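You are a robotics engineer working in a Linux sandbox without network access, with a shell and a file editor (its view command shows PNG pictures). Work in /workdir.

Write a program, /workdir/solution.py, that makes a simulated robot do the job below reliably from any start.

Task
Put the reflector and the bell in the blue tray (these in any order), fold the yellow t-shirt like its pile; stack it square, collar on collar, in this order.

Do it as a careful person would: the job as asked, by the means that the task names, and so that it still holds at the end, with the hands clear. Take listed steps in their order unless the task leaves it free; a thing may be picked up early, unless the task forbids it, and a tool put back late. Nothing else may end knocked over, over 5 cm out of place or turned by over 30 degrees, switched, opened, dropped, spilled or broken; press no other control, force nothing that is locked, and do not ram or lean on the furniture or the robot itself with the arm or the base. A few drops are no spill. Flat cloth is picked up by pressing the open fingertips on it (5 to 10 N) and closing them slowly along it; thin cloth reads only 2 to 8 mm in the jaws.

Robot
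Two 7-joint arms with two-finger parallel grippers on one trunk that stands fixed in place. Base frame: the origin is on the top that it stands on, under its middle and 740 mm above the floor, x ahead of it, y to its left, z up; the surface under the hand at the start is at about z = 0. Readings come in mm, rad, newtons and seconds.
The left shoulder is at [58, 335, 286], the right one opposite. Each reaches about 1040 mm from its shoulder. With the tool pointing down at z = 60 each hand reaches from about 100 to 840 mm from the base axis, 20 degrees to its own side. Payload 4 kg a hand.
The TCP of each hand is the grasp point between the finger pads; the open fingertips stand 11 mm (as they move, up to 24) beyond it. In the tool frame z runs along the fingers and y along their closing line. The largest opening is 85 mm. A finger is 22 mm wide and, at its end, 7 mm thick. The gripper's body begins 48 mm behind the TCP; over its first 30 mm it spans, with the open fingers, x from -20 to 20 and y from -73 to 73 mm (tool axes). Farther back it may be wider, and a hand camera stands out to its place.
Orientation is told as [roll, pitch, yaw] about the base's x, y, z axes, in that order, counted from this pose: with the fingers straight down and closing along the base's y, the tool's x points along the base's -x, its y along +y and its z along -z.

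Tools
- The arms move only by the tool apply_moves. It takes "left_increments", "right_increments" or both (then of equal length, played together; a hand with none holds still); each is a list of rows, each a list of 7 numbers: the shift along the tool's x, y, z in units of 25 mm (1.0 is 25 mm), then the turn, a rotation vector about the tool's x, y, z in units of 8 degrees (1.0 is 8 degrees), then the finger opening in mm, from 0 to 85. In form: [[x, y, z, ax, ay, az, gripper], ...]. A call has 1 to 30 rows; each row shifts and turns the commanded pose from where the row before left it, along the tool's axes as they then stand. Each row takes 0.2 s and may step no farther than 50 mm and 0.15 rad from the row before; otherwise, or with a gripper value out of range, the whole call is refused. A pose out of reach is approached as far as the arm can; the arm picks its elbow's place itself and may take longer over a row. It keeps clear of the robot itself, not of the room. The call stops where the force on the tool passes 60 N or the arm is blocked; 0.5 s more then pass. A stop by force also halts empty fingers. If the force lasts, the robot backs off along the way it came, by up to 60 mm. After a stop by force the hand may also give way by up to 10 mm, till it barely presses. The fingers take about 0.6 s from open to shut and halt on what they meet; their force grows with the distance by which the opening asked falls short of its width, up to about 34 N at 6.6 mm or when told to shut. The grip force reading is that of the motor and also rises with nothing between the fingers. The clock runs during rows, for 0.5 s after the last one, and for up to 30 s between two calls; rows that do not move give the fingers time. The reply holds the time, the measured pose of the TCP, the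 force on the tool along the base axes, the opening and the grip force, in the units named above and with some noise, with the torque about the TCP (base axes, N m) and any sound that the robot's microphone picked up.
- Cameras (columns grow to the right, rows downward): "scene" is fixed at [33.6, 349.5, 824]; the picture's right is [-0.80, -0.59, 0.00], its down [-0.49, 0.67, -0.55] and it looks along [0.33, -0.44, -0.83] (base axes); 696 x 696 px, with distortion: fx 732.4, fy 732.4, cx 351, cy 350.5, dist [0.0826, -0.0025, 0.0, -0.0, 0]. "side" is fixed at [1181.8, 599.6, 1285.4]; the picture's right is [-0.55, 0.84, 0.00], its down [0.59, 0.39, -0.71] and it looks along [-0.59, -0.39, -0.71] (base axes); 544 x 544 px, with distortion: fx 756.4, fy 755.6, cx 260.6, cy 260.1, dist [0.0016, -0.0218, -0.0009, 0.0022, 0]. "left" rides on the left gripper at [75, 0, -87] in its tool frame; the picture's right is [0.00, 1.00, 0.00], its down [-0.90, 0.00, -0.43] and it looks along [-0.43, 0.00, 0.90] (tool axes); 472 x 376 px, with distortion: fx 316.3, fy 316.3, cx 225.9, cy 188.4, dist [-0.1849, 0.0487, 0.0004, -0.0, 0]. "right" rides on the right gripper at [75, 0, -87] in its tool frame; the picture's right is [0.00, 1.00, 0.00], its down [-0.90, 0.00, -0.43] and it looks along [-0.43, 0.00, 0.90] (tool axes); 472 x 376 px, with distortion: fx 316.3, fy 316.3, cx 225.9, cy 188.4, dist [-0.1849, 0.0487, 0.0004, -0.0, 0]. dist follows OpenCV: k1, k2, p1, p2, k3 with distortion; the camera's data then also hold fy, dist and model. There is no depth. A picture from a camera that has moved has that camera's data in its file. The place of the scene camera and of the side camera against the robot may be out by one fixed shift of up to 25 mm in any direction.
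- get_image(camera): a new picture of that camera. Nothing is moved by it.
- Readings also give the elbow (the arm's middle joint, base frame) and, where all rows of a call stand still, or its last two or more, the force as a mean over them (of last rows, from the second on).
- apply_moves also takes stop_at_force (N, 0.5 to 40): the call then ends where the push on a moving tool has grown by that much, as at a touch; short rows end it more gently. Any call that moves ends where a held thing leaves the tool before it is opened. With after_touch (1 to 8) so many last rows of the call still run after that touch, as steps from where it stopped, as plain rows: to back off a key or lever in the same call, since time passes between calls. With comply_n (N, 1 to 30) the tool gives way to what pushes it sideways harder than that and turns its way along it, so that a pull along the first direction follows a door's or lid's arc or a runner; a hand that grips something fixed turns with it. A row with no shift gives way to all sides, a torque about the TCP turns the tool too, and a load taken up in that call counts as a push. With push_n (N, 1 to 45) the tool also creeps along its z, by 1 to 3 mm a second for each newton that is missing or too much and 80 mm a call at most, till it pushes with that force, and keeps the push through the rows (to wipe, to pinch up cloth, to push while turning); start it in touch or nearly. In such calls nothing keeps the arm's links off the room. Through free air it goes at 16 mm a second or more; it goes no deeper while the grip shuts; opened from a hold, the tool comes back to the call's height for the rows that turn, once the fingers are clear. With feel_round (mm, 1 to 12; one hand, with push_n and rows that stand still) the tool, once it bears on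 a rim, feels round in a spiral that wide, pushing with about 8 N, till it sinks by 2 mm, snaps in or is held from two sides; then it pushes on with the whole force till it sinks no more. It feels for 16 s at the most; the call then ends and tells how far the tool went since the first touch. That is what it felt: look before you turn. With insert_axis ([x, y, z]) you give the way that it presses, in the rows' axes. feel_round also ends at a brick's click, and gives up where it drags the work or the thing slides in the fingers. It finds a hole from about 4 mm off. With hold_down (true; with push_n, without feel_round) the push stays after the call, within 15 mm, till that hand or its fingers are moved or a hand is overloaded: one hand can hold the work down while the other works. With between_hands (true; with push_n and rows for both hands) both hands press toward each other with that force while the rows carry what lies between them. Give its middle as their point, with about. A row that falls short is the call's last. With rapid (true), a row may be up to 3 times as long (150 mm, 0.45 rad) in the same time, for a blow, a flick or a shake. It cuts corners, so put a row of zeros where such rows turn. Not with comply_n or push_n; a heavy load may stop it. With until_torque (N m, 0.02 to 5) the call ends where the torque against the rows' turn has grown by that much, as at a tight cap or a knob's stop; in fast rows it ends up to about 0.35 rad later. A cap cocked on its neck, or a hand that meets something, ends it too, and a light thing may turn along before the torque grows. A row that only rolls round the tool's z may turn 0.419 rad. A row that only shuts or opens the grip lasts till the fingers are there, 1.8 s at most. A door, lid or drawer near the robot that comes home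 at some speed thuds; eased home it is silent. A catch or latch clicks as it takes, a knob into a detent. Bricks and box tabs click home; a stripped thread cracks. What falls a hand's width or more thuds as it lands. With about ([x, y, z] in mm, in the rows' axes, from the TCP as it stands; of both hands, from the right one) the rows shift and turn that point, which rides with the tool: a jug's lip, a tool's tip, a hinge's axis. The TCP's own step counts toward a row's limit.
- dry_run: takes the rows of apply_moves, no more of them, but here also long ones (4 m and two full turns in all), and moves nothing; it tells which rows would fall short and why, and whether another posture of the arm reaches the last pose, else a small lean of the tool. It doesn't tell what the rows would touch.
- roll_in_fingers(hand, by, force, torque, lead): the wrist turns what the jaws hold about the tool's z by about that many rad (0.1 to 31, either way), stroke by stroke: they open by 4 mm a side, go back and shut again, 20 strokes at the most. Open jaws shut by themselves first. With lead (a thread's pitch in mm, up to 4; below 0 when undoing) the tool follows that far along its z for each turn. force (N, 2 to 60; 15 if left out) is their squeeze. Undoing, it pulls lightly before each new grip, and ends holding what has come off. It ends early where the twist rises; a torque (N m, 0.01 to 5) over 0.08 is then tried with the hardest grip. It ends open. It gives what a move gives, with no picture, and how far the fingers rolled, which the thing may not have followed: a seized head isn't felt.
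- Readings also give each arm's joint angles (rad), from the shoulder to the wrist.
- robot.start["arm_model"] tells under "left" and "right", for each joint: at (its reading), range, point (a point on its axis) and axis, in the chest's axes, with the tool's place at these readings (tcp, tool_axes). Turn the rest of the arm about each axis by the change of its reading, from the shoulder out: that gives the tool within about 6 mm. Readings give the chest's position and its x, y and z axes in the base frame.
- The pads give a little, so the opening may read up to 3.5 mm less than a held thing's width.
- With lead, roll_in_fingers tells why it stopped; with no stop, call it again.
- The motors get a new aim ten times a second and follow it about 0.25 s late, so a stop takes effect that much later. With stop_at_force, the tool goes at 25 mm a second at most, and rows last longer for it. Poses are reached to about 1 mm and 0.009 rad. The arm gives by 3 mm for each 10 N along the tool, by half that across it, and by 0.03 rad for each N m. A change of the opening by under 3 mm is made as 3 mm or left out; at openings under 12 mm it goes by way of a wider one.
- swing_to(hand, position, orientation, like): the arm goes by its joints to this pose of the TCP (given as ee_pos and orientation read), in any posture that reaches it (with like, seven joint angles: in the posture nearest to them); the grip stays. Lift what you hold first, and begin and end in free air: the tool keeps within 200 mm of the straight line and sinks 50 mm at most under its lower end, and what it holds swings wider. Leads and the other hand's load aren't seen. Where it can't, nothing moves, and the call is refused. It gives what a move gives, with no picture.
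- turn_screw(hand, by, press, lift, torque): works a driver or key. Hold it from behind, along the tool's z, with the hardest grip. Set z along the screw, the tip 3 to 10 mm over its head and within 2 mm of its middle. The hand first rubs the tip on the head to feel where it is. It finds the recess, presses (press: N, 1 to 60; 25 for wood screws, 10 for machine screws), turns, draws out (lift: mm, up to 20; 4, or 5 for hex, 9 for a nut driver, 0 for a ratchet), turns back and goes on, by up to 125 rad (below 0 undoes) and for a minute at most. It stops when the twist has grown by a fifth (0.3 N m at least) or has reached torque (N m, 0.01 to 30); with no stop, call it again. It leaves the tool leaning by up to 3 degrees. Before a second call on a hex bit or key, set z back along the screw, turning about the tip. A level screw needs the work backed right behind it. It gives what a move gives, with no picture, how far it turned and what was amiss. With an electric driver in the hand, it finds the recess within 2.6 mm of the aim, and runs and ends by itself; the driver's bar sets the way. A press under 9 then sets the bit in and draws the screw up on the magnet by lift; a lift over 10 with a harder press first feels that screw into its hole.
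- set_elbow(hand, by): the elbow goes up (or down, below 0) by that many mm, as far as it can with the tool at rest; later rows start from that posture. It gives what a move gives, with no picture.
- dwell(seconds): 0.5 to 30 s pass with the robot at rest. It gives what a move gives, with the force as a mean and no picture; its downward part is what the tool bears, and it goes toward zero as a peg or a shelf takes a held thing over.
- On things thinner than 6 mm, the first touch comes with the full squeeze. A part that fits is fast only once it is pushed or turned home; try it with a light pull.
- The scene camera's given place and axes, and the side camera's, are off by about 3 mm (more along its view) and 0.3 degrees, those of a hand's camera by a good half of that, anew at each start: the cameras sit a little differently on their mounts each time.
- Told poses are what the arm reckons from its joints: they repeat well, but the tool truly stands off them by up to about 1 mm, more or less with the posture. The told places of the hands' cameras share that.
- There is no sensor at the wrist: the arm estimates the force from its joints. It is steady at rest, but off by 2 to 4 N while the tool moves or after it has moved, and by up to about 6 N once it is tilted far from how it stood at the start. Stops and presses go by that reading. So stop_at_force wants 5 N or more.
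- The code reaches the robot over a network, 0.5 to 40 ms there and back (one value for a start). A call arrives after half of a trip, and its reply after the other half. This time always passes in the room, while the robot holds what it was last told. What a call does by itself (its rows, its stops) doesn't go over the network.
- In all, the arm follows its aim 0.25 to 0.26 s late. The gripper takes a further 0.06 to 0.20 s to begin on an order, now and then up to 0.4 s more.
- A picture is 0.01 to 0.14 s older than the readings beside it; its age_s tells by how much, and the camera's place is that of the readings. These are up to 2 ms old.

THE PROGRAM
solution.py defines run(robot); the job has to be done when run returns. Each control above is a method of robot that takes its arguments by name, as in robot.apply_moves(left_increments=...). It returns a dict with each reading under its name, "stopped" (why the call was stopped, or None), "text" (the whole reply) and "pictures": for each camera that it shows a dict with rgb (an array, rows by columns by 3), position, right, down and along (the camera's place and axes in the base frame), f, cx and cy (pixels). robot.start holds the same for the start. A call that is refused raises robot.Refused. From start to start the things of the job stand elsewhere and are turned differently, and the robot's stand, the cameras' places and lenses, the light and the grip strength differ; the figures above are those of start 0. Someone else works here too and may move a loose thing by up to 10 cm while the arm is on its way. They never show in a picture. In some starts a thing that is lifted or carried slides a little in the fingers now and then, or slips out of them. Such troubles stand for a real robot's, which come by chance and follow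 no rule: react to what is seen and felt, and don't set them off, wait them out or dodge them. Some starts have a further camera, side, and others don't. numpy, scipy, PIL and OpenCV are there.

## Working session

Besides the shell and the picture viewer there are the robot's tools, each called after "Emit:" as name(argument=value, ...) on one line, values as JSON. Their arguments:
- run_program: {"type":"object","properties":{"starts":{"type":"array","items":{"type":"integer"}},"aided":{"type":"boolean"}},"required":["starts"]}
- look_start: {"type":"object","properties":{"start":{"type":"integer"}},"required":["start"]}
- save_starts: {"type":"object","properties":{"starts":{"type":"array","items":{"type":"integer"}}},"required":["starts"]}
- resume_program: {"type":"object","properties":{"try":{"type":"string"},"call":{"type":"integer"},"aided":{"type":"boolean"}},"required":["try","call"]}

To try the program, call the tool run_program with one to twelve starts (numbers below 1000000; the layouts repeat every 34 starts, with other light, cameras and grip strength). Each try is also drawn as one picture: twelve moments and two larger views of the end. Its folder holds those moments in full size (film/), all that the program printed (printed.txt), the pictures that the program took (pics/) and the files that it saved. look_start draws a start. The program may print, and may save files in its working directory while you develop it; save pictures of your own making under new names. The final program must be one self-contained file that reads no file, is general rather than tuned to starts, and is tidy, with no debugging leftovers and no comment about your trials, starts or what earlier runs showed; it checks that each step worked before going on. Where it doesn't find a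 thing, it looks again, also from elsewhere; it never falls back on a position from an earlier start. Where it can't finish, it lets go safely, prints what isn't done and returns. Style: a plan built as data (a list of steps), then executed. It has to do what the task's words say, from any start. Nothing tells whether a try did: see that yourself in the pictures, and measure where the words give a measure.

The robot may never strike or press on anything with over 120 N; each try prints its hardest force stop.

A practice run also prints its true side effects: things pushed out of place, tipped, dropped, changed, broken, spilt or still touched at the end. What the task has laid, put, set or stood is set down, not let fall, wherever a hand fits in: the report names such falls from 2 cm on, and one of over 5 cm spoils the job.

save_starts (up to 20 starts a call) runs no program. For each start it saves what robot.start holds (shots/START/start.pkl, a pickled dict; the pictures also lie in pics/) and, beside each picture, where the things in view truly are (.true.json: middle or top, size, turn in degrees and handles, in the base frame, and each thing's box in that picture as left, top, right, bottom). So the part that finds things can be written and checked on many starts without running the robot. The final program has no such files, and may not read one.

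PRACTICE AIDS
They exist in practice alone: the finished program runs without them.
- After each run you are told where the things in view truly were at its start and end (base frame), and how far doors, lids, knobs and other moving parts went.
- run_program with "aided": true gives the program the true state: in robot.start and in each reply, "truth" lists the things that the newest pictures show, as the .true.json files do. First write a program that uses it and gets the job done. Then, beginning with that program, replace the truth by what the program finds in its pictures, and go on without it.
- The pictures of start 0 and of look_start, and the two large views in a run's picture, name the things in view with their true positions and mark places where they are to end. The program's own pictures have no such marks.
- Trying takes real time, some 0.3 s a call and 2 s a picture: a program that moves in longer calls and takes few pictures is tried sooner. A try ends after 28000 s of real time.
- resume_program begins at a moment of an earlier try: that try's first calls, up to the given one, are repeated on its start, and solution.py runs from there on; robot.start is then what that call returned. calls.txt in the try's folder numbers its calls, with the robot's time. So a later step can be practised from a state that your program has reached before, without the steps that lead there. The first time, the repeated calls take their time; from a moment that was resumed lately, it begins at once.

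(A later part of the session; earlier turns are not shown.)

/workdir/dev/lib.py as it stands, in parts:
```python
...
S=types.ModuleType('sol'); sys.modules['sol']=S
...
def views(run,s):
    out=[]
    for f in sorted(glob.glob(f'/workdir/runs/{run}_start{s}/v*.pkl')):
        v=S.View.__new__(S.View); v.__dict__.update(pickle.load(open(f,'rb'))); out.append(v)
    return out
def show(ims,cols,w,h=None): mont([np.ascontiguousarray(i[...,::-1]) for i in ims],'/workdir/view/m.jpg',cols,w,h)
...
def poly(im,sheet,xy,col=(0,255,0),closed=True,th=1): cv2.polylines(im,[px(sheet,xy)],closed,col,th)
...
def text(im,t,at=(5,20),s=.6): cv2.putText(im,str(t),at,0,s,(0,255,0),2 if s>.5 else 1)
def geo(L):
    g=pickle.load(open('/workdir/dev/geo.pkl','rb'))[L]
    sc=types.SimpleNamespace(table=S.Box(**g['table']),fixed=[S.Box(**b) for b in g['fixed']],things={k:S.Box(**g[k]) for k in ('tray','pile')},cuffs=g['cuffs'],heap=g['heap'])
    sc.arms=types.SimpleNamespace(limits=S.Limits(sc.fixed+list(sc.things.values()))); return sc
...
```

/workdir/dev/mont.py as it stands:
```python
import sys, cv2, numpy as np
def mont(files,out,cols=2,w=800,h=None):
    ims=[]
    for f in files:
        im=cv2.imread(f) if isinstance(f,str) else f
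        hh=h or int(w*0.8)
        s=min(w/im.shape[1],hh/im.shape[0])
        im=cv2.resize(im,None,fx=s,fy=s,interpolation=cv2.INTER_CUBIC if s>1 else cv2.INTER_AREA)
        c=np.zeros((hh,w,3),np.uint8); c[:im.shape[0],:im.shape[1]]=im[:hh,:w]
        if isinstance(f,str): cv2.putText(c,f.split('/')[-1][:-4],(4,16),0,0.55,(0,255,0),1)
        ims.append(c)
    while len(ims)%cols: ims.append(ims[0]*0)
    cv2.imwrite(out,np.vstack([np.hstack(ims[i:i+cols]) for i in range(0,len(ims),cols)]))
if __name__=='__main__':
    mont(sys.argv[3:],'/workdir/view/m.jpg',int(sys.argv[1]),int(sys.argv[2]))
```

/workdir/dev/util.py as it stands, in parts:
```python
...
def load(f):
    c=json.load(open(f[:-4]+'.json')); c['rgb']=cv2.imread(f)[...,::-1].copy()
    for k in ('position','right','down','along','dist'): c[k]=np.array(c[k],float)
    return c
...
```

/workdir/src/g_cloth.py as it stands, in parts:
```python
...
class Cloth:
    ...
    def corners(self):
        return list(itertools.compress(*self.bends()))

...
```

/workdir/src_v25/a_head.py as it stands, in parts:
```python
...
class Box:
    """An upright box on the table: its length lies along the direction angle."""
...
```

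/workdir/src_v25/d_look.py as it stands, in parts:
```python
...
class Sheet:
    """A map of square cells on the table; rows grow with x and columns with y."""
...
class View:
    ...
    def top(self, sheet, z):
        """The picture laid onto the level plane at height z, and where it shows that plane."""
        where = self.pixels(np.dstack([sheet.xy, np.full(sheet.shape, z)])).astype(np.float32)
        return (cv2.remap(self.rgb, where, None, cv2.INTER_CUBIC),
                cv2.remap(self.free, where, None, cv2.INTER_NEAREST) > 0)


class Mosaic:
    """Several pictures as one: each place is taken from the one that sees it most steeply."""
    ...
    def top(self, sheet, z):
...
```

Emit:
run_program(starts=[680,681,682,683,684,685,686,687,688,689,690,691])

```text
start 680: the program ran to its end; ended at 333 s after 133 calls; force stops 0; side effects: none; picture: runs/026_start680/film.png
truly, at the start (base frame, mm): reflector middle [486.0, -156.0, 12.0], turned 15.0 degrees; club tray top [343.0, -188.0, 4.0], turned -16.0 degrees; bell middle [414.0, -30.0, 18.0], turned 163.0 degrees; yellow t-shirt middle [275.0, 180.0, 32.0], its own corners (two of the hem, then the upper outer ends) [[363.0, 180.0, 2.0], [289.0, 175.0, 2.0], [238.0, 282.0, 1.0], [326.0, 99.0, 1.0]], the middle of its top edge [190.0, 211.0, 2.0], 21% lying open; blue tray middle [343.0, -188.0, 18.0], turned -16.0 degrees
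truly, at the end (base frame, mm): reflector middle [356.0, -155.0, 16.0], turned 74.0 degrees; club tray top [343.0, -188.0, 4.0], turned -16.0 degrees; bell middle [337.0, -219.0, 22.0], turned 76.0 degrees; yellow t-shirt middle [277.0, 474.0, 54.0], its own corners (two of the hem, then the upper outer ends) [[191.0, 478.0, 50.0], [242.0, 545.0, 54.0], [209.0, 474.0, 67.0], [228.0, 523.0, 44.0]], the middle of its top edge [173.0, 538.0, 43.0], 30% lying open; blue tray middle [343.0, -188.0, 18.0], turned -16.0 degrees; folded yellow t-shirt middle [262.0, 476.0, 31.0], turned 63.0 degrees; folded yellow t-shirt middle [269.0, 478.0, 10.0], turned 60.0 degrees
SETBACK put_in_tray the fingers came down on something beside the reflector

PASS 1 [4.5, 2.4] [4.5, 3.5] [4.8, 2.9] [4.0, 6.1] [1.9, 6.7] [9.1, 8.3] | neck,chest,juts [5.0, -9.0] [10.0, -1.0] [5.0, 11.0, 0.0, 17.0] top None The job is done.

start 681: the program ran to its end; ended at 357 s after 141 calls; force stops 0; side effects: none; picture: runs/026_start681/film.png
truly, at the start (base frame, mm): reflector middle [384.0, -503.0, 12.0], turned 122.0 degrees; club tray top [444.0, -281.0, 4.0], turned 0.0 degrees; bell middle [561.0, -193.0, 18.0], turned 129.0 degrees; yellow t-shirt middle [393.0, -18.0, 32.0], its own corners (two of the hem, then the upper outer ends) [[470.0, 25.0, 2.0], [408.0, -15.0, 2.0], [311.0, 55.0, 1.0], [477.0, -63.0, 1.0]], the middle of its top edge [304.0, -31.0, 2.0], 21% lying open; blue tray middle [444.0, -281.0, 18.0], turned 0.0 degrees
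truly, at the end (base frame, mm): reflector middle [445.0, -240.0, 16.0], turned 90.0 degrees; club tray top [444.0, -281.0, 4.0], turned 0.0 degrees; bell middle [444.0, -313.0, 22.0], turned 89.0 degrees; yellow t-shirt middle [350.0, 361.0, 55.0], its own corners (two of the hem, then the upper outer ends) [[273.0, 328.0, 44.0], [290.0, 400.0, 43.0], [310.0, 377.0, 66.0], [296.0, 396.0, 53.0]], the middle of its top edge [225.0, 372.0, 40.0], 29% lying open; folded yellow t-shirt middle [345.0, 354.0, 31.0], turned 87.0 degrees; blue tray middle [444.0, -281.0, 18.0], turned 0.0 degrees; folded yellow t-shirt middle [347.0, 365.0, 10.0], turned 85.0 degrees

PASS 1 [2.9, 2.9] [5.2, 3.1] [3.1, 3.6] [2.3, 2.3] [6.0, 3.1] [7.5, 4.7] | neck,chest,juts [20.0, -40.0] [17.0, -12.0] [11.0, 4.0, -3.0, 15.0] top None | neck,chest,juts [23.0, -10.0] [20.0, 0.0] [18.0, 9.0, -3.0, 13.0] top None | neck,chest,juts [20.0, -13.0] [12.0, -1.0] [16.0, 9.0, -3.0, 13.0] top None The job is done.

start 682: the program ran to its end; ended at 685 s after 255 calls; force stops 0; side effects: none; picture: runs/026_start682/film.png
truly, at the start (base frame, mm): reflector middle [368.0, -68.0, 12.0], turned 177.0 degrees; club tray top [165.0, -185.0, 4.0], turned 90.0 degrees; bell middle [204.0, -316.0, 18.0], turned -159.0 degrees; yellow t-shirt middle [258.0, 105.0, 32.0], its own corners (two of the hem, then the upper outer ends) [[346.0, 108.0, 2.0], [272.0, 100.0, 2.0], [218.0, 206.0, 1.0], [312.0, 26.0, 1.0]], the middle of its top edge [172.0, 133.0, 2.0], 21% lying open; blue tray middle [165.0, -185.0, 18.0], turned 90.0 degrees
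truly, at the end (base frame, mm): reflector middle [125.0, -185.0, 16.0], turned -179.0 degrees; club tray top [165.0, -185.0, 4.0], turned 90.0 degrees; bell middle [198.0, -186.0, 22.0], turned -179.0 degrees; yellow t-shirt middle [208.0, 547.0, 54.0], its own corners (two of the hem, then the upper outer ends) [[118.0, 514.0, 50.0], [111.0, 628.0, 50.0], [145.0, 518.0, 60.0], [170.0, 581.0, 50.0]], the middle of its top edge [96.0, 525.0, 43.0], 29% lying open

PASS 1 [3.2, 2.8] [2.1, 2.1] [5.3, 2.1] [2.3, 2.3] [3.7, 3.7] [7.6, 7.1] | neck,chest,juts [12.0, 26.0] [15.0, 13.0] [27.0, 14.0, 11.0, 16.0] top None | neck,chest,juts [13.0, 8.0] [15.0, 4.0] [25.0, 14.0, -1.0, 16.0] top None SETBACK square_up the shirt does not lie square on the pile

PASS 2 [6.9, 6.4] [2.3, 6.4] [2.1, 2.8] [3.7, 3.7] [2.3, 2.8] [2.8, 2.3] [5.5, 3.2] [4.4, 3.2] [7.6, 8.1] | neck,chest,juts [-26.0, 28.0] [-19.0, 8.0] [-11.0, 22.0, 9.0, 17.0] top None | neck,chest,juts [-23.0, 11.0] [-18.0, 3.0] [-11.0, 16.0, -2.0, 24.0] top None | neck,chest,juts [-9.0, 14.0] [-8.0, 5.0] [-2.0, 9.0, 0.0, 24.0] top None The job is done.

start 683: the program ran to its end; ended at 318 s after 130 calls; force stops 0; side effects: none; picture: runs/026_start683/film.png
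truly, at the start (base frame, mm): reflector middle [436.0, -385.0, 12.0], turned 92.0 degrees; club tray top [215.0, -585.0, 4.0], turned 90.0 degrees; bell middle [392.0, -583.0, 18.0], turned -4.0 degrees; yellow t-shirt middle [265.0, -232.0, 32.0], its own corners (two of the hem, then the upper outer ends) [[351.0, -254.0, 2.0], [278.0, -240.0, 2.0], [256.0, -123.0, 1.0], [295.0, -323.0, 1.0]], the middle of its top edge [191.0, -180.0, 2.0], 21% lying open; blue tray middle [215.0, -585.0, 18.0], turned 90.0 degrees; folded yellow t-shirt middle [221.0, 85.0, 31.0], turned 84.0 degrees; folded yellow t-shirt middle [224.0, 98.0, 10.0], turned 81.0 degrees
truly, at the end (base frame, mm): reflector middle [257.0, -586.0, 16.0], turned 180.0 degrees; club tray top [215.0, -585.0, 4.0], turned 90.0 degrees; bell middle [182.0, -586.0, 22.0], turned -3.0 degrees; yellow t-shirt middle [233.0, 81.0, 56.0], its own corners (two of the hem, then the upper outer ends) [[154.0, 73.0, 50.0], [151.0, 109.0, 48.0], [188.0, 96.0, 67.0], [184.0, 84.0, 53.0]], the middle of its top edge [120.0, 84.0, 43.0], 28% lying open
SETBACK put_in_tray the move ended early: stopped in row 6 (right hand): the held thing left the tool; the commanded pose is now the measured one

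PASS 1 [4.7, 2.5] [4.0, 3.6] [2.9, 4.0] [3.2, 6.5] [3.6, 2.2] [8.6, 8.3] | neck,chest,juts [7.0, 12.0] [16.0, 4.0] [9.0, 2.0, 6.0, 6.0] top None The job is done.

start 684: the program ran to its end; ended at 342 s after 133 calls; force stops 0; side effects: none; picture: runs/026_start684/film.png
truly, at the start (base frame, mm): reflector middle [348.0, -14.0, 12.0], turned -123.0 degrees; club tray top [215.0, -185.0, 4.0], turned 90.0 degrees; bell middle [376.0, -150.0, 18.0], turned 2.0 degrees; yellow t-shirt middle [354.0, 155.0, 32.0], its own corners (two of the hem, then the upper outer ends) [[437.0, 185.0, 2.0], [369.0, 155.0, 2.0], [285.0, 240.0, 1.0], [429.0, 96.0, 1.0]], the middle of its top edge [263.0, 157.0, 2.0], 21% lying open; blue tray middle [215.0, -185.0, 18.0], turned 90.0 degrees
truly, at the end (base frame, mm): reflector middle [176.0, -183.0, 16.0], turned 1.0 degrees; club tray top [215.0, -185.0, 4.0], turned 90.0 degrees; bell middle [260.0, -187.0, 22.0], turned -1.0 degrees; yellow t-shirt middle [236.0, 522.0, 54.0], its own corners (two of the hem, then the upper outer ends) [[170.0, 484.0, 51.0], [166.0, 579.0, 53.0], [182.0, 500.0, 62.0], [175.0, 550.0, 46.0]], the middle of its top edge [110.0, 513.0, 44.0], 30% lying open; folded yellow t-shirt middle [220.0, 515.0, 31.0], turned 95.0 degrees; blue tray middle [215.0, -185.0, 18.0], turned 90.0 degrees

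PASS 1 [3.6, 3.2] [2.8, 2.0] [4.0, 1.6] [1.6, 2.4] [2.4, 3.6] [7.2, 7.2] | neck,chest,juts [11.0, -9.0] [8.0, 0.0] [9.0, 12.0, 1.0, 17.0] top None The job is done.

start 685: the program ran to its end; ended at 314 s after 124 calls; force stops 0; side effects: none; picture: runs/026_start685/film.png
truly, at the start (base frame, mm): reflector middle [477.0, -72.0, 12.0], turned 125.0 degrees; club tray top [265.0, -185.0, 4.0], turned 90.0 degrees; bell middle [476.0, -249.0, 18.0], turned 114.0 degrees; yellow t-shirt middle [346.0, 207.0, 32.0], its own corners (two of the hem, then the upper outer ends) [[434.0, 210.0, 2.0], [360.0, 202.0, 2.0], [306.0, 308.0, 1.0], [400.0, 128.0, 1.0]], the middle of its top edge [260.0, 235.0, 2.0], 21% lying open; blue tray middle [265.0, -185.0, 18.0], turned 90.0 degrees
truly, at the end (base frame, mm): reflector middle [301.0, -186.0, 16.0], turned 179.0 degrees; club tray top [265.0, -185.0, 4.0], turned 90.0 degrees; bell middle [219.0, -186.0, 22.0], turned 179.0 degrees; yellow t-shirt middle [370.0, 498.0, 56.0], its own corners (two of the hem, then the upper outer ends) [[319.0, 427.0, 53.0], [303.0, 506.0, 44.0], [343.0, 456.0, 54.0], [306.0, 516.0, 53.0]], the middle of its top edge [250.0, 453.0, 43.0], 28% lying open; blue tray middle [265.0, -185.0, 18.0], turned 90.0 degrees

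PASS 1 [3.0, 2.2] [5.9, 2.2] [3.0, 2.2] [3.3, 4.1] [1.5, 3.3] [7.8, 7.0] | neck,chest,juts [2.0, 4.0] [7.0, -1.0] [6.0, 15.0, -4.0, 5.0] top None The job is done.

start 686: the program ran to its end; ended at 430 s after 240 calls; force stops 0; side effects: club tee on the floor; picture: runs/026_start686/film.png
truly, at the start (base frame, mm): reflector middle [233.0, -556.0, 12.0], turned -167.0 degrees; club tray top [215.0, -685.0, 4.0], turned 90.0 degrees; bell middle [370.0, -765.0, 18.0], turned 150.0 degrees; yellow t-shirt middle [295.0, -372.0, 32.0], its own corners (two of the hem, then the upper outer ends) [[380.0, -348.0, 2.0], [310.0, -373.0, 2.0], [233.0, -282.0, 1.0], [366.0, -436.0, 1.0]], the middle of its top edge [205.0, -364.0, 2.0], 21% lying open; blue tray middle [215.0, -685.0, 18.0], turned 90.0 degrees; folded yellow t-shirt middle [275.0, 44.0, 31.0], turned 110.0 degrees; pen pot middle [-200.0, -950.0, 49.0], turned 90.0 degrees; folded yellow t-shirt middle [273.0, 50.0, 10.0], turned 107.0 degrees
truly, at the end (base frame, mm): reflector middle [181.0, -682.0, 16.0], turned -91.0 degrees; club tray top [215.0, -685.0, 4.0], turned 90.0 degrees; bell middle [249.0, -681.0, 22.0], turned 180.0 degrees; yellow t-shirt middle [366.0, 514.0, -718.0], its own corners (two of the hem, then the upper outer ends) [[364.0, 422.0, -718.0], [431.0, 645.0, -719.0], [213.0, 486.0, -733.0], [462.0, 438.0, -737.0]], the middle of its top edge [389.0, 448.0, -727.0], 31% lying open

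PASS 1 [2.5, 3.2] [0.0, 0.0] LOST [4.0, 2.5] [4.0, 4.3] SETBACK spread_shirt the shirt is not in sight
SETBACK spread_shirt the shirt is not in sight
SETBACK spread_shirt the shirt is not in sight
Stopped, as the shirt is not in sight. Not done: spread the shirt out, front down; fold the shirt's left side in; fold the shirt's right side in; fold the shirt in half; stack the shirt on its pile; smooth the shirt; have the shirt lie square on its pile; check the things in the tray

start 687: the program ran to its end; ended at 327 s after 138 calls; force stops 0; side effects: none; picture: runs/026_start687/film.png
truly, at the start (base frame, mm): reflector middle [412.0, -313.0, 12.0], turned -20.0 degrees; club tray top [435.0, -78.0, 4.0], turned 170.0 degrees; bell middle [457.0, -230.0, 18.0], turned -41.0 degrees; yellow t-shirt middle [387.0, 198.0, 32.0], its own corners (two of the hem, then the upper outer ends) [[474.0, 215.0, 2.0], [402.0, 196.0, 2.0], [332.0, 292.0, 1.0], [453.0, 129.0, 1.0]], the middle of its top edge [298.0, 212.0, 2.0], 21% lying open; blue tray middle [435.0, -78.0, 18.0], turned 170.0 degrees
truly, at the end (base frame, mm): reflector middle [439.0, -42.0, 16.0], turned -100.0 degrees; club tray top [435.0, -78.0, 4.0], turned 170.0 degrees; bell middle [426.0, -121.0, 22.0], turned -88.0 degrees; yellow t-shirt middle [352.0, 496.0, 57.0], its own corners (two of the hem, then the upper outer ends) [[259.0, 483.0, 43.0], [338.0, 560.0, 43.0], [328.0, 578.0, 52.0], [326.0, 531.0, 54.0]], the middle of its top edge [238.0, 548.0, 42.0], 29% lying open; folded yellow t-shirt middle [340.0, 499.0, 31.0], turned 65.0 degrees; folded yellow t-shirt middle [347.0, 501.0, 10.0], turned 63.0 degrees; blue tray middle [435.0, -78.0, 18.0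], turned 170.0 degrees
SETBACK put_in_tray the fingers came down on something beside the bell

PASS 1 [2.8, 5.2] [2.4, 1.5] [2.0, 0.0] LOST [2.8, 2.0] [3.6, 2.4] [2.0, 2.8] [8.4, 6.9] | neck,chest,juts [16.0, 9.0] [17.0, 14.0] [15.0, 6.0, 12.0, 6.0] top None The job is done.

start 688: the program ran to its end; ended at 319 s after 125 calls; force stops 0; side effects: none; picture: runs/026_start688/film.png
truly, at the start (base frame, mm): reflector middle [236.0, -61.0, 12.0], turned 111.0 degrees; club tray top [341.0, -317.0, 4.0], turned -93.0 degrees; bell middle [432.0, -192.0, 18.0], turned -145.0 degrees; yellow t-shirt middle [395.0, 74.0, 32.0], its own corners (two of the hem, then the upper outer ends) [[480.0, 99.0, 2.0], [410.0, 73.0, 2.0], [331.0, 163.0, 1.0], [467.0, 11.0, 1.0]], the middle of its top edge [305.0, 80.0, 2.0], 21% lying open; blue tray middle [341.0, -317.0, 18.0], turned -93.0 degrees
truly, at the end (base frame, mm): reflector middle [301.0, -319.0, 16.0], turned 177.0 degrees; club tray top [341.0, -317.0, 4.0], turned -93.0 degrees; bell middle [376.0, -322.0, 22.0], turned -180.0 degrees; yellow t-shirt middle [282.0, 406.0, 54.0], its own corners (two of the hem, then the upper outer ends) [[184.0, 394.0, 52.0], [226.0, 472.0, 45.0], [266.0, 425.0, 58.0], [261.0, 435.0, 51.0]], the middle of its top edge [183.0, 469.0, 43.0], 30% lying open; blue tray middle [341.0, -317.0, 18.0], turned -93.0 degrees; folded yellow t-shirt middle [267.0, 410.0, 31.0], turned 62.0 degrees; folded yellow t-shirt middle [274.0, 412.0, 10.0], turned 60.0 degrees

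PASS 1 [3.9, 3.1] [2.3, 1.6] [2.1, 2.1] [2.3, 1.6] [6.0, 2.1] [6.8, 6.8] | neck,chest,juts [3.0, -10.0] [5.0, -13.0] [2.0, 7.0, 10.0, 17.0] top None The job is done.

start 689: the program ran to its end; ended at 329 s after 126 calls; force stops 0; side effects: none; picture: runs/026_start689/film.png
truly, at the start (base frame, mm): reflector middle [422.0, -267.0, 12.0], turned 2.0 degrees; club tray top [265.0, -235.0, 4.0], turned 90.0 degrees; bell middle [326.0, -420.0, 18.0], turned 28.0 degrees; yellow t-shirt middle [294.0, 82.0, 32.0], its own corners (two of the hem, then the upper outer ends) [[382.0, 88.0, 2.0], [309.0, 78.0, 2.0], [251.0, 182.0, 1.0], [351.0, 5.0, 1.0]], the middle of its top edge [207.0, 107.0, 2.0], 22% lying open; blue tray middle [265.0, -235.0, 18.0], turned 90.0 degrees
truly, at the end (base frame, mm): reflector middle [228.0, -234.0, 16.0], turned 0.0 degrees; club tray top [265.0, -235.0, 4.0], turned 90.0 degrees; bell middle [309.0, -233.0, 22.0], turned 3.0 degrees; yellow t-shirt middle [282.0, 431.0, 54.0], its own corners (two of the hem, then the upper outer ends) [[211.0, 387.0, 46.0], [195.0, 445.0, 46.0], [242.0, 376.0, 64.0], [220.0, 459.0, 56.0]], the middle of its top edge [173.0, 380.0, 44.0], 29% lying open; folded yellow t-shirt middle [266.0, 430.0, 31.0], turned 107.0 degrees; folded yellow t-shirt middle [264.0, 433.0, 10.0], turned 104.0 degrees; blue tray middle [265.0, -235.0, 18.0], turned 90.0 degrees

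PASS 1 [3.2, 2.4] [6.4, 3.2] [5.2, 2.0] [2.4, 2.8] [3.2, 8.0] [8.4, 8.4] | neck,chest,juts [6.0, 14.0] [3.0, 10.0] [5.0, 12.0, 14.0, 9.0] top None The job is done.

start 690: the program ran to its end; ended at 549 s after 218 calls; force stops 0; side effects: none; picture: runs/026_start690/film.png
truly, at the start (base frame, mm): reflector middle [482.0, -165.0, 12.0], turned 126.0 degrees; club tray top [315.0, -185.0, 4.0], turned 90.0 degrees; bell middle [427.0, -360.0, 18.0], turned 93.0 degrees; yellow t-shirt middle [396.0, 88.0, 32.0], its own corners (two of the hem, then the upper outer ends) [[473.0, 131.0, 2.0], [411.0, 91.0, 2.0], [314.0, 160.0, 1.0], [480.0, 43.0, 1.0]], the middle of its top edge [307.0, 74.0, 2.0], 21% lying open; blue tray middle [315.0, -185.0, 18.0], turned 90.0 degrees
truly, at the end (base frame, mm): reflector middle [277.0, -184.0, 16.0], turned -180.0 degrees; club tray top [315.0, -185.0, 4.0], turned 90.0 degrees; bell middle [347.0, -184.0, 22.0], turned -179.0 degrees; yellow t-shirt middle [409.0, 554.0, 56.0], its own corners (two of the hem, then the upper outer ends) [[313.0, 596.0, 43.0], [334.0, 612.0, 52.0], [473.0, 554.0, 51.0], [417.0, 588.0, 55.0]], the middle of its top edge [316.0, 596.0, 72.0], 25% lying open; blue tray middle [315.0, -185.0, 18.0], turned 90.0 degrees

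PASS 1 [4.6, 5.3] [4.2, 2.7] [4.6, 1.9] [4.9, 1.9] [1.5, 3.4] [7.2, 8.4] | neck,chest,juts [13.0, -4.0] [16.0, -2.0] [17.0, 21.0, -1.0, 18.0] top None SETBACK square_up the shirt does not lie square on the pile

PASS 2 [8.4, 8.0] [6.1, 4.2] [4.9, 4.6] [1.5, 4.6] [5.3, 4.2] [3.4, 1.9] [4.2, 4.2] [1.9, 3.4] [9.1, 8.4] | neck,chest,juts [-5.0, 7.0] [-5.0, 12.0] [-1.0, 7.0, 3.0, 15.0] top None The job is done.

start 691: the program ran to its end; ended at 355 s after 145 calls; force stops 0; side effects: none; picture: runs/026_start691/film.png
truly, at the start (base frame, mm): reflector middle [711.0, -310.0, 12.0], turned -25.0 degrees; club tray top [680.0, -453.0, 4.0], turned 34.0 degrees; bell middle [789.0, -356.0, 18.0], turned 86.0 degrees; yellow t-shirt middle [463.0, -279.0, 32.0], its own corners (two of the hem, then the upper outer ends) [[539.0, -234.0, 2.0], [478.0, -276.0, 2.0], [380.0, -209.0, 1.0], [549.0, -323.0, 1.0]], the middle of its top edge [375.0, -296.0, 2.0], 21% lying open; folded yellow t-shirt middle [251.0, -72.0, 31.0], turned 136.0 degrees; folded yellow t-shirt middle [245.0, -65.0, 10.0], turned 133.0 degrees
truly, at the end (base frame, mm): reflector middle [662.0, -421.0, 16.0], turned 34.0 degrees; club tray top [680.0, -453.0, 4.0], turned 34.0 degrees; bell middle [701.0, -474.0, 22.0], turned 99.0 degrees; yellow t-shirt middle [256.0, -63.0, 56.0], its own corners (two of the hem, then the upper outer ends) [[210.0, -137.0, 52.0], [166.0, -78.0, 43.0], [208.0, -115.0, 61.0], [202.0, -92.0, 54.0]], the middle of its top edge [183.0, -153.0, 43.0], 29% lying open; blue tray middle [680.0, -453.0, 18.0], turned 34.0 degrees

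PASS 1 [4.8, 4.1] [1.5, 2.0] [4.4, 3.2] [2.4, 2.7] [2.4, 6.0] [2.4, 4.8] [2.0, 2.4] [6.5, 6.8] | neck,chest,juts [7.0, 14.0] [9.0, 6.0] [5.0, 11.0, 6.0, 3.0] top None The job is done.
```

```bash
cd /workdir; cut -c1-330 runs/026_start686/log.txt | grep -v "^[0-9]* apply\|^VIEW" | head -40; cat dev/final.py; cat dev/lib.py
```

```text
STEP look over the table
2 swing_to t 5.9 real 4 None [('l', [538.6, -8.3, 309.9], [1.6, 1.3, -1.3], 85.3), ('r', [459.7, -329.3, 354.5], [-0.5, -0.9, 0.4], 85.3)] elb 11.0 8.0
3 swing_to t 13.4 real 9 None [('l', [460.0, 329.9, 353.8], [1.1, -0.5, -1.8], 85.3), ('r', [459.8, -329.8, 354.3], [-0.5, -1.0, 0.2], 85.3)] elb 3.0 8.0
STEP put the reflector in the tray
STEP put the bell in the tray
STEP spread the shirt out, front down
SEE 17 47 31568 0.0 Box(middle=array([198., 350.]), angle=np.float64(-0.08726646259971647), length=0, width=0, height=0.0) {}
CARRY 47 1.2 {'left': [231.0, -278.0, 1.0, 131.0, -5.0, 6.0, 263.0, 517.0, 10.0, 79.0, -26.0, 26.0], 'right': [376.0, -443.0, 1.0, -229.0, -10.0, 11.0, 236.0, 206.0, 10.0, -277.0, -13.0, 16.0]}
CARRIED True
SEE 18 56 62500 0.0 Box(middle=array([198., 350.]), angle=np.float64(-0.08726646259971647), length=0, width=0, height=0.0) {}
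SEE 18 56 62500 0.0 Box(middle=array([198., 350.]), angle=np.float64(-0.08726646259971647), length=0, width=0, height=0.0) {}
CARRY 56 1.1 {'left': [471.0, 477.0, 1.0, 95.0, -1.0, 15.0, 226.0, 500.0, 10.0, 81.0, -28.0, 18.0], 'right': [495.0, 204.0, 1.0, -85.0, -1.0, 7.0, 200.0, 197.0, 10.0, -95.0, 1.0, 7.0]}
CARRIED False
SEE 19 62 62152 0.0 Box(middle=array([198., 350.]), angle=np.float64(-0.08726646259971647), length=0, width=0, height=0.0) {}
SEE 19 62 62152 0.0 Box(middle=array([198., 350.]), angle=np.float64(-0.08726646259971647), length=0, width=0, height=0.0) {}
CARRY 62 2.2 {'left': [489.0, 202.0, 1.0, 180.0, 0.0, -0.0, 226.0, 500.0, 10.0, 257.0, -24.0, 34.0], 'right': [249.0, 200.0, 1.0, -180.0, 0.0, -0.0, 200.0, 197.0, 10.0, -97.0, -13.0, 16.0]}
CARRIED True
SEE 20 71 36276 0.0 Box(middle=array([198., 350.]), angle=np.float64(-0.08726646259971647), length=0, width=0, height=0.0) {}
SEE 20 71 36276 0.0 Box(middle=array([198., 350.]), angle=np.float64(-0.08726646259971647), length=0, width=0, height=0.0) {}
CARRY 71 1.1 {'left': [496.0, 301.0, 1.0, 77.0, -2.0, -7.0, 263.0, 517.0, 10.0, 66.0, -22.0, 25.0], 'right': [503.0, 103.0, 1.0, -88.0, -0.0, 7.0, 236.0, 206.0, 10.0, -95.0, 1.0, 7.0]}
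CARRIED True
82 swing_to t 210.6 real 4 None [('l', [459.3, 330.2, 353.8], [0.7, 1.6, -1.1], 33.5), ('r', [294.8, 215.1, 437.4], [0.4, 0.2, -0.8], 85.3)] elb 6.0 8.0
83 swing_to t 214.8 real 6 None [('l', [459.6, 330.5, 353.5], [0.6, 1.7, -1.2], 33.5), ('r', [460.0, -329.9, 353.8], [-0.2, 2.1, 0.0], 85.3)] elb 6.0 4.0
93 swing_to t 227.6 real 2 None [('l', [379.9, 17.5, 476.1], [-1.4, 1.5, -2.7], 85.3), ('r', [459.3, -329.8, 353.4], [1.8, 0.2, -1.0], 85.3)] elb 29.0 4.0
94 swing_to t 230.2 real 3 None [('l', [460.3, 328.8, 354.0], [-0.8, 1.9, -1.5], 85.3), ('r', [459.6, -329.8, 353.3], [1.9, 0.1, -0.7], 85.3)] elb 6.0 4.0
104 swing_to t 244.3 real 3 None [('l', [379.7, 18.2, 474.6], [-1.9, 0.7, -2.3], 85.3), ('r', [459.9, -329.5, 354.0], [0.4, 2.6, 1.5], 85.3)] elb 28.0 4.0
105 swing_to t 246.3 real 2 None [('l', [459.7, 331.1, 353.7], [0.3, 0.7, -1.3], 85.3), ('r', [459.9, -329.3, 354.1], [0.4, 2.4, 1.4], 85.3)] elb 6.0 4.0
115 swing_to t 259.1 real 2 None [('l', [379.3, 15.9, 474.2], [-0.3, 0.9, -2.3], 85.3), ('r', [460.1, -330.3, 354.1], [1.6, 1.4, 1.3], 85.3)] elb 29.0 4.0
116 swing_to t 261.7 real 3 None [('l', [460.7, 328.9, 353.9], [-1.2, 0.5, -1.8], 85.3), ('r', [460.3, -330.3, 354.3], [1.6, 1.5, 1.2], 85.3)] elb 6.0 4.0
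SETBACK Setback the shirt is not in sight
127 swing_to t 276.1 real 2 None [('l', [377.3, 18.0, 473.3], [-0.4, 0.4, -1.0], 85.3), ('r', [459.4, -330.1, 354.3], [2.8, 0.6, 0.0], 85.3)] elb 29.0 4.0
128 swing_to t 278.0 real 2 None [('l', [460.0, 330.3, 354.6], [-0.8, 0.3, -1.1], 85.3), ('r', [459.7, -329.9, 354.6], [2.7, 0.8, -0.2], 85.3)] elb 6.0 4.0
138 swing_to t 290.6 real 2 None [('l', [377.1, 16.0, 472.9], [-1.3, 0.0, -2.8], 85.3), ('r', [460.2, -329.6, 354.3], [-0.7, 0.6, 2.9], 85.3)] elb 30.0 4.0
139 swing_to t 292.5 real 2 None [('l', [459.8, 330.3, 353.9], [-0.9, -0.3, -0.6], 85.3), ('r', [460.2, -329.4, 354.3], [-0.7, 0.4, 2.8], 85.3)] elb 6.0 4.0
149 swing_to t 305.3 real 2 None [('l', [378.6, 15.6, 473.2], [-1.8, 1.1, -3.1], 85.3), ('r', [459.6, -329.9, 354.0], [0.6, 0.0, 2.4], 85.3)] elb 29.0 4.0
150 swing_to t 307.3 real 3 None [('l', [460.2, 330.4, 354.1], [-0.9, 0.0, -1.4], 85.3), ('r', [460.0, -330.0, 354.0], [0.4, -0.2, 2.2], 85.3)] elb 6.0 4.0
160 swing_to t 320.1 real 3 None [('l', [377.2, 16.0, 472.9], [-0.6, 0.6, -1.6], 85.3), ('r', [459.7, -329.9, 354.6], [-0.2, 0.2, 0.1], 85.3)] elb 29.0 4.0
161 swing_to t 322.1 real 3 None [('l', [459.4, 330.4, 353.5], [-0.9, -0.3, -0.6], 85.3), ('r', [460.0, -329.8, 354.9], [-0.3, 0.3, 0.2], 85.3)] elb 6.0 4.0
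171 swing_to t 334.8 real 2 None [('l', [378.6, 16.3, 474.1], [-1.8, 1.7, -1.4], 85.3), ('r', [460.2, -329.9, 353.8], [1.3, 0.9, 1.6], 85.3)] elb 28.0 4.0
172 swing_to t 336.8 real 3 None [('l', [459.6, 330.2, 353.5], [-1.4, 1.0, -1.9], 85.3), ('r', [460.3, -329.6, 354.1], [1.2, 0.7, 1.5], 85.3)] elb 6.0 4.0
# final.py TRY[:k]... : last top view, in the true pile's frame
from lib import *
import os
def pile_truth(V,s):
    T=([pickle.load(open('/workdir/dev/piles.pkl','rb')).get(int(s)%34)]+[v.truth['folded yellow t-shirt'] for v in V if 'folded yellow t-shirt' in v.truth])[-1]
    return S.Box(np.array(T['centre'][:2]),np.radians(T['yaw']+90),229.,189.,42.)
def crop(v,p,z,W,R=175):
    g=np.linspace(-R,R,W); P=np.dstack([p.point(-g[:,None]+0*g[None],-g[None]+0*g[:,None]),np.full((W,W),z)])
    im=cv2.remap(v.rgb,v.pixels(P).astype(np.float32),None,cv2.INTER_CUBIC)
    to=lambda xy:np.round((R-p.local(xy)[...,::-1])*W/(2*R)).astype(np.int32)
    return im,to
if __name__=='__main__':
    ims=[]; W=int(os.environ.get('W',380))
    for a in sys.argv[1:]:
        a,_,k=a.partition(':'); run,s=a.split('_start'); V=views(run,s); p=pile_truth(V,s)
        top=[i for i,v in enumerate(V) if -S.unit(np.r_[p.middle,50]-v.position)[2]>.8]; k=int(k) if k else top[-1]; v=V[k]; T=v.truth['yellow t-shirt']
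        im,to=crop(v,p,58.,W); cv2.polylines(im,[to(p.corners())],True,(0,255,0),1)
        for c in T['corners']: cv2.circle(im,tuple(map(int,to(np.array(c)))),3,(255,0,0),-1)
        text(im,f"{run}_{s} top {T['top_z']:.0f} z {T['centre'][2]:.0f}",s=.5); ims.append(im)
        print(a,'centre',p.local(T['centre']).round(),'neck',p.local(T['neck']).round(),'corners',p.local(np.array(T['corners'])).round().astype(int).tolist(),'top',T['top_z'],T['lies_open'])
    show(ims,int(os.environ.get('C',4)),W,W)
import sys, glob, pickle, types, numpy as np, cv2
sys.path.insert(0,'/workdir/dev')
from mont import mont
S=types.ModuleType('sol'); sys.modules['sol']=S
for f in sorted(glob.glob('/workdir/src/*.py')): exec(compile(open(f).read(),f,'exec'),S.__dict__)
def views(run,s):
    out=[]
    for f in sorted(glob.glob(f'/workdir/runs/{run}_start{s}/v*.pkl')):
        v=S.View.__new__(S.View); v.__dict__.update(pickle.load(open(f,'rb'))); out.append(v)
    return out
def show(ims,cols,w,h=None): mont([np.ascontiguousarray(i[...,::-1]) for i in ims],'/workdir/view/m.jpg',cols,w,h)
def px(sheet,xy): 
    c=(np.asarray(xy)[...,:2]-sheet.low)/sheet.cell; return np.round(c[...,::-1]).astype(np.int32)
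def poly(im,sheet,xy,col=(0,255,0),closed=True,th=1): cv2.polylines(im,[px(sheet,xy)],closed,col,th)
def dot(im,sheet,xy,col=(255,0,0),r=3): cv2.circle(im,tuple(map(int,px(sheet,xy))),r,col,-1)
def text(im,t,at=(5,20),s=.6): cv2.putText(im,str(t),at,0,s,(0,255,0),2 if s>.5 else 1)
def geo(L):
    g=pickle.load(open('/workdir/dev/geo.pkl','rb'))[L]
    sc=types.SimpleNamespace(table=S.Box(**g['table']),fixed=[S.Box(**b) for b in g['fixed']],things={k:S.Box(**g[k]) for k in ('tray','pile')},cuffs=g['cuffs'],heap=g['heap'])
    sc.arms=types.SimpleNamespace(limits=S.Limits(sc.fixed+list(sc.things.values()))); return sc
def draw(sc,L=''):
    sh=S.Sheet((-200,-900),(1000,900),5.); im=np.zeros(sh.shape+(3,),np.uint8)
    cv2.fillPoly(im,[px(sh,sc.table.corners())],(110,75,50))
    for b in sc.fixed: poly(im,sh,b.corners(),(255,255,255))
    cv2.fillPoly(im,[px(sh,sc.things['tray'].corners())],(0,60,200)); cv2.fillPoly(im,[px(sh,sc.things['pile'].corners())],(200,170,0))
    dot(im,sh,sc.things['pile'].point(100),(0,0,0))
    for c in ((0,0),(60,330),(60,-330)): dot(im,sh,c,(200,200,200),10)
    poly(im,sh,sc.cuffs,(255,0,255),False); text(im,L); return im,sh
```

View /workdir/runs/026_start686/film.png

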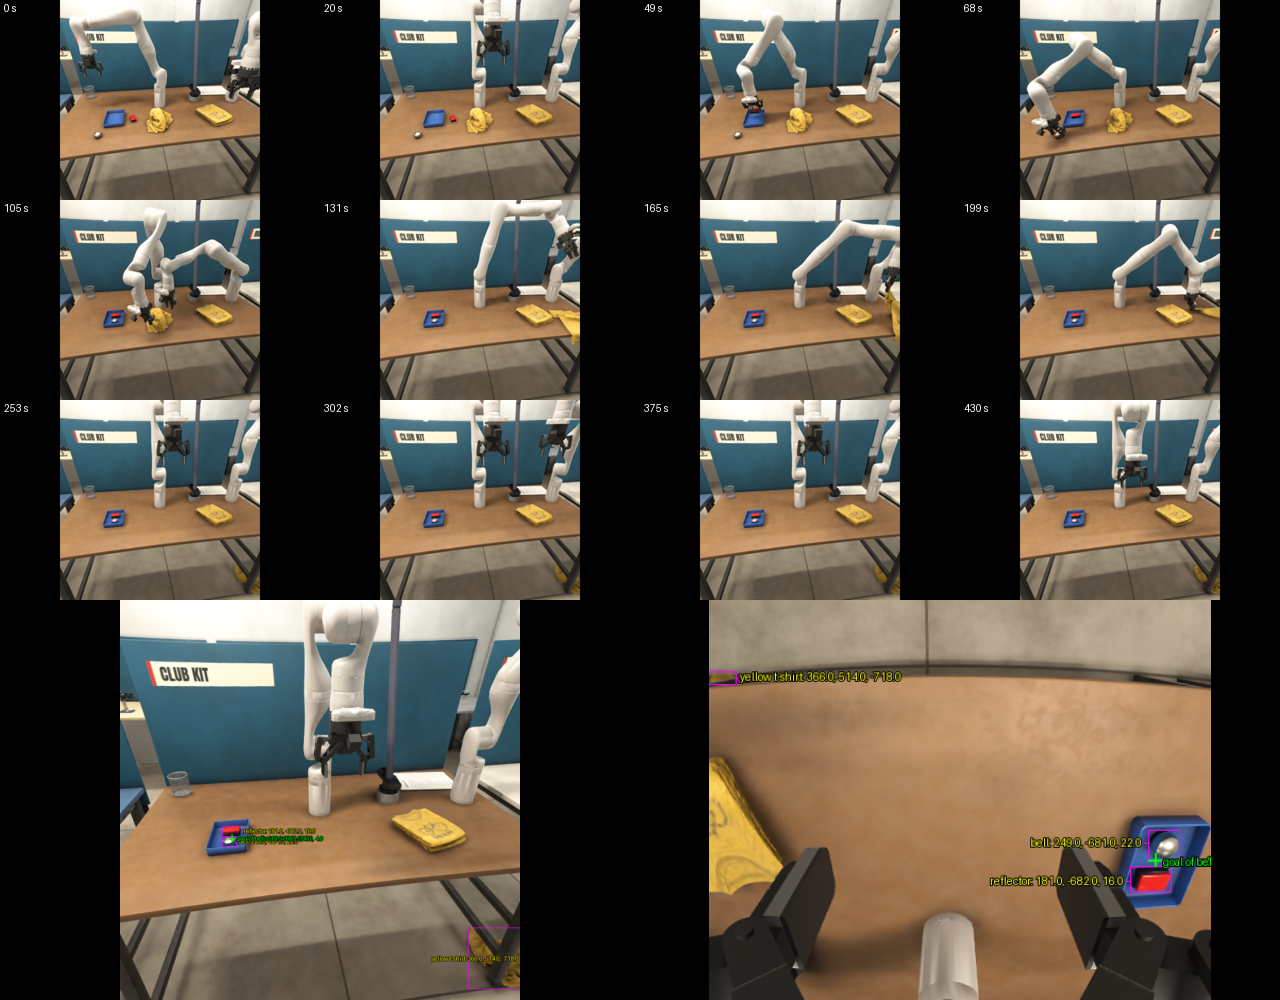

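```bash
cd /workdir/dev; cat > tb.py <<'EOF'
from lib import *
import glob
run=sys.argv[1]; ims=[]
for s in sys.argv[2:]:
    V=views(run,s); st=pickle.load(open(sorted(glob.glob(f'/workdir/runs/{run}_start{s}/state*.pkl'))[0],'rb'))
    sh=S.Sheet((-250,-1150),(1050,1150),2.5); im=np.ascontiguousarray(S.Mosaic(V[:5]).top(sh,0.)[0])
    poly(im,sh,S.Box(**st['table']).corners(),(0,255,0)); poly(im,sh,geo(int(s)%34).table.corners(),(255,0,255))
    for b in st['fixed']: poly(im,sh,S.Box(**b).corners(),(255,255,255))
    text(im,s); ims.append(im); print(s,st['table'],geo(int(s)%34).table)
show(ims,2,920,520)
EOF
OMP_NUM_THREADS=1 python3 tb.py 026 686 683; python3 - <<'EOF'
from lib import *
V=views('026',686); mont([np.ascontiguousarray(v.rgb[...,::-1]) for v in V[:5]+V[17:20]],'/workdir/view/n.jpg',4,472,376)
EOF
```

```text
686 {'middle': array([ 299.5 , -129.75]), 'angle': np.float64(1.5707963267948966), 'length': 1830.5, 'width': 1099.0, 'height': 0.0} Box(middle=array([ 195.29537964, -297.44830322]), angle=np.float64(1.5653319197122175), length=1513.6796875, width=614.996337890625, height=0.0)
683 {'middle': array([ 127.99993896, -199.75012207]), 'angle': np.float64(1.5707963267948966), 'length': 1508.499755859375, 'width': 755.9998779296875, 'height': 0.0} Box(middle=array([ 189.25, -198.  ]), angle=np.float64(1.5707963267948966), length=1512.0, width=626.5, height=0.0)
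```

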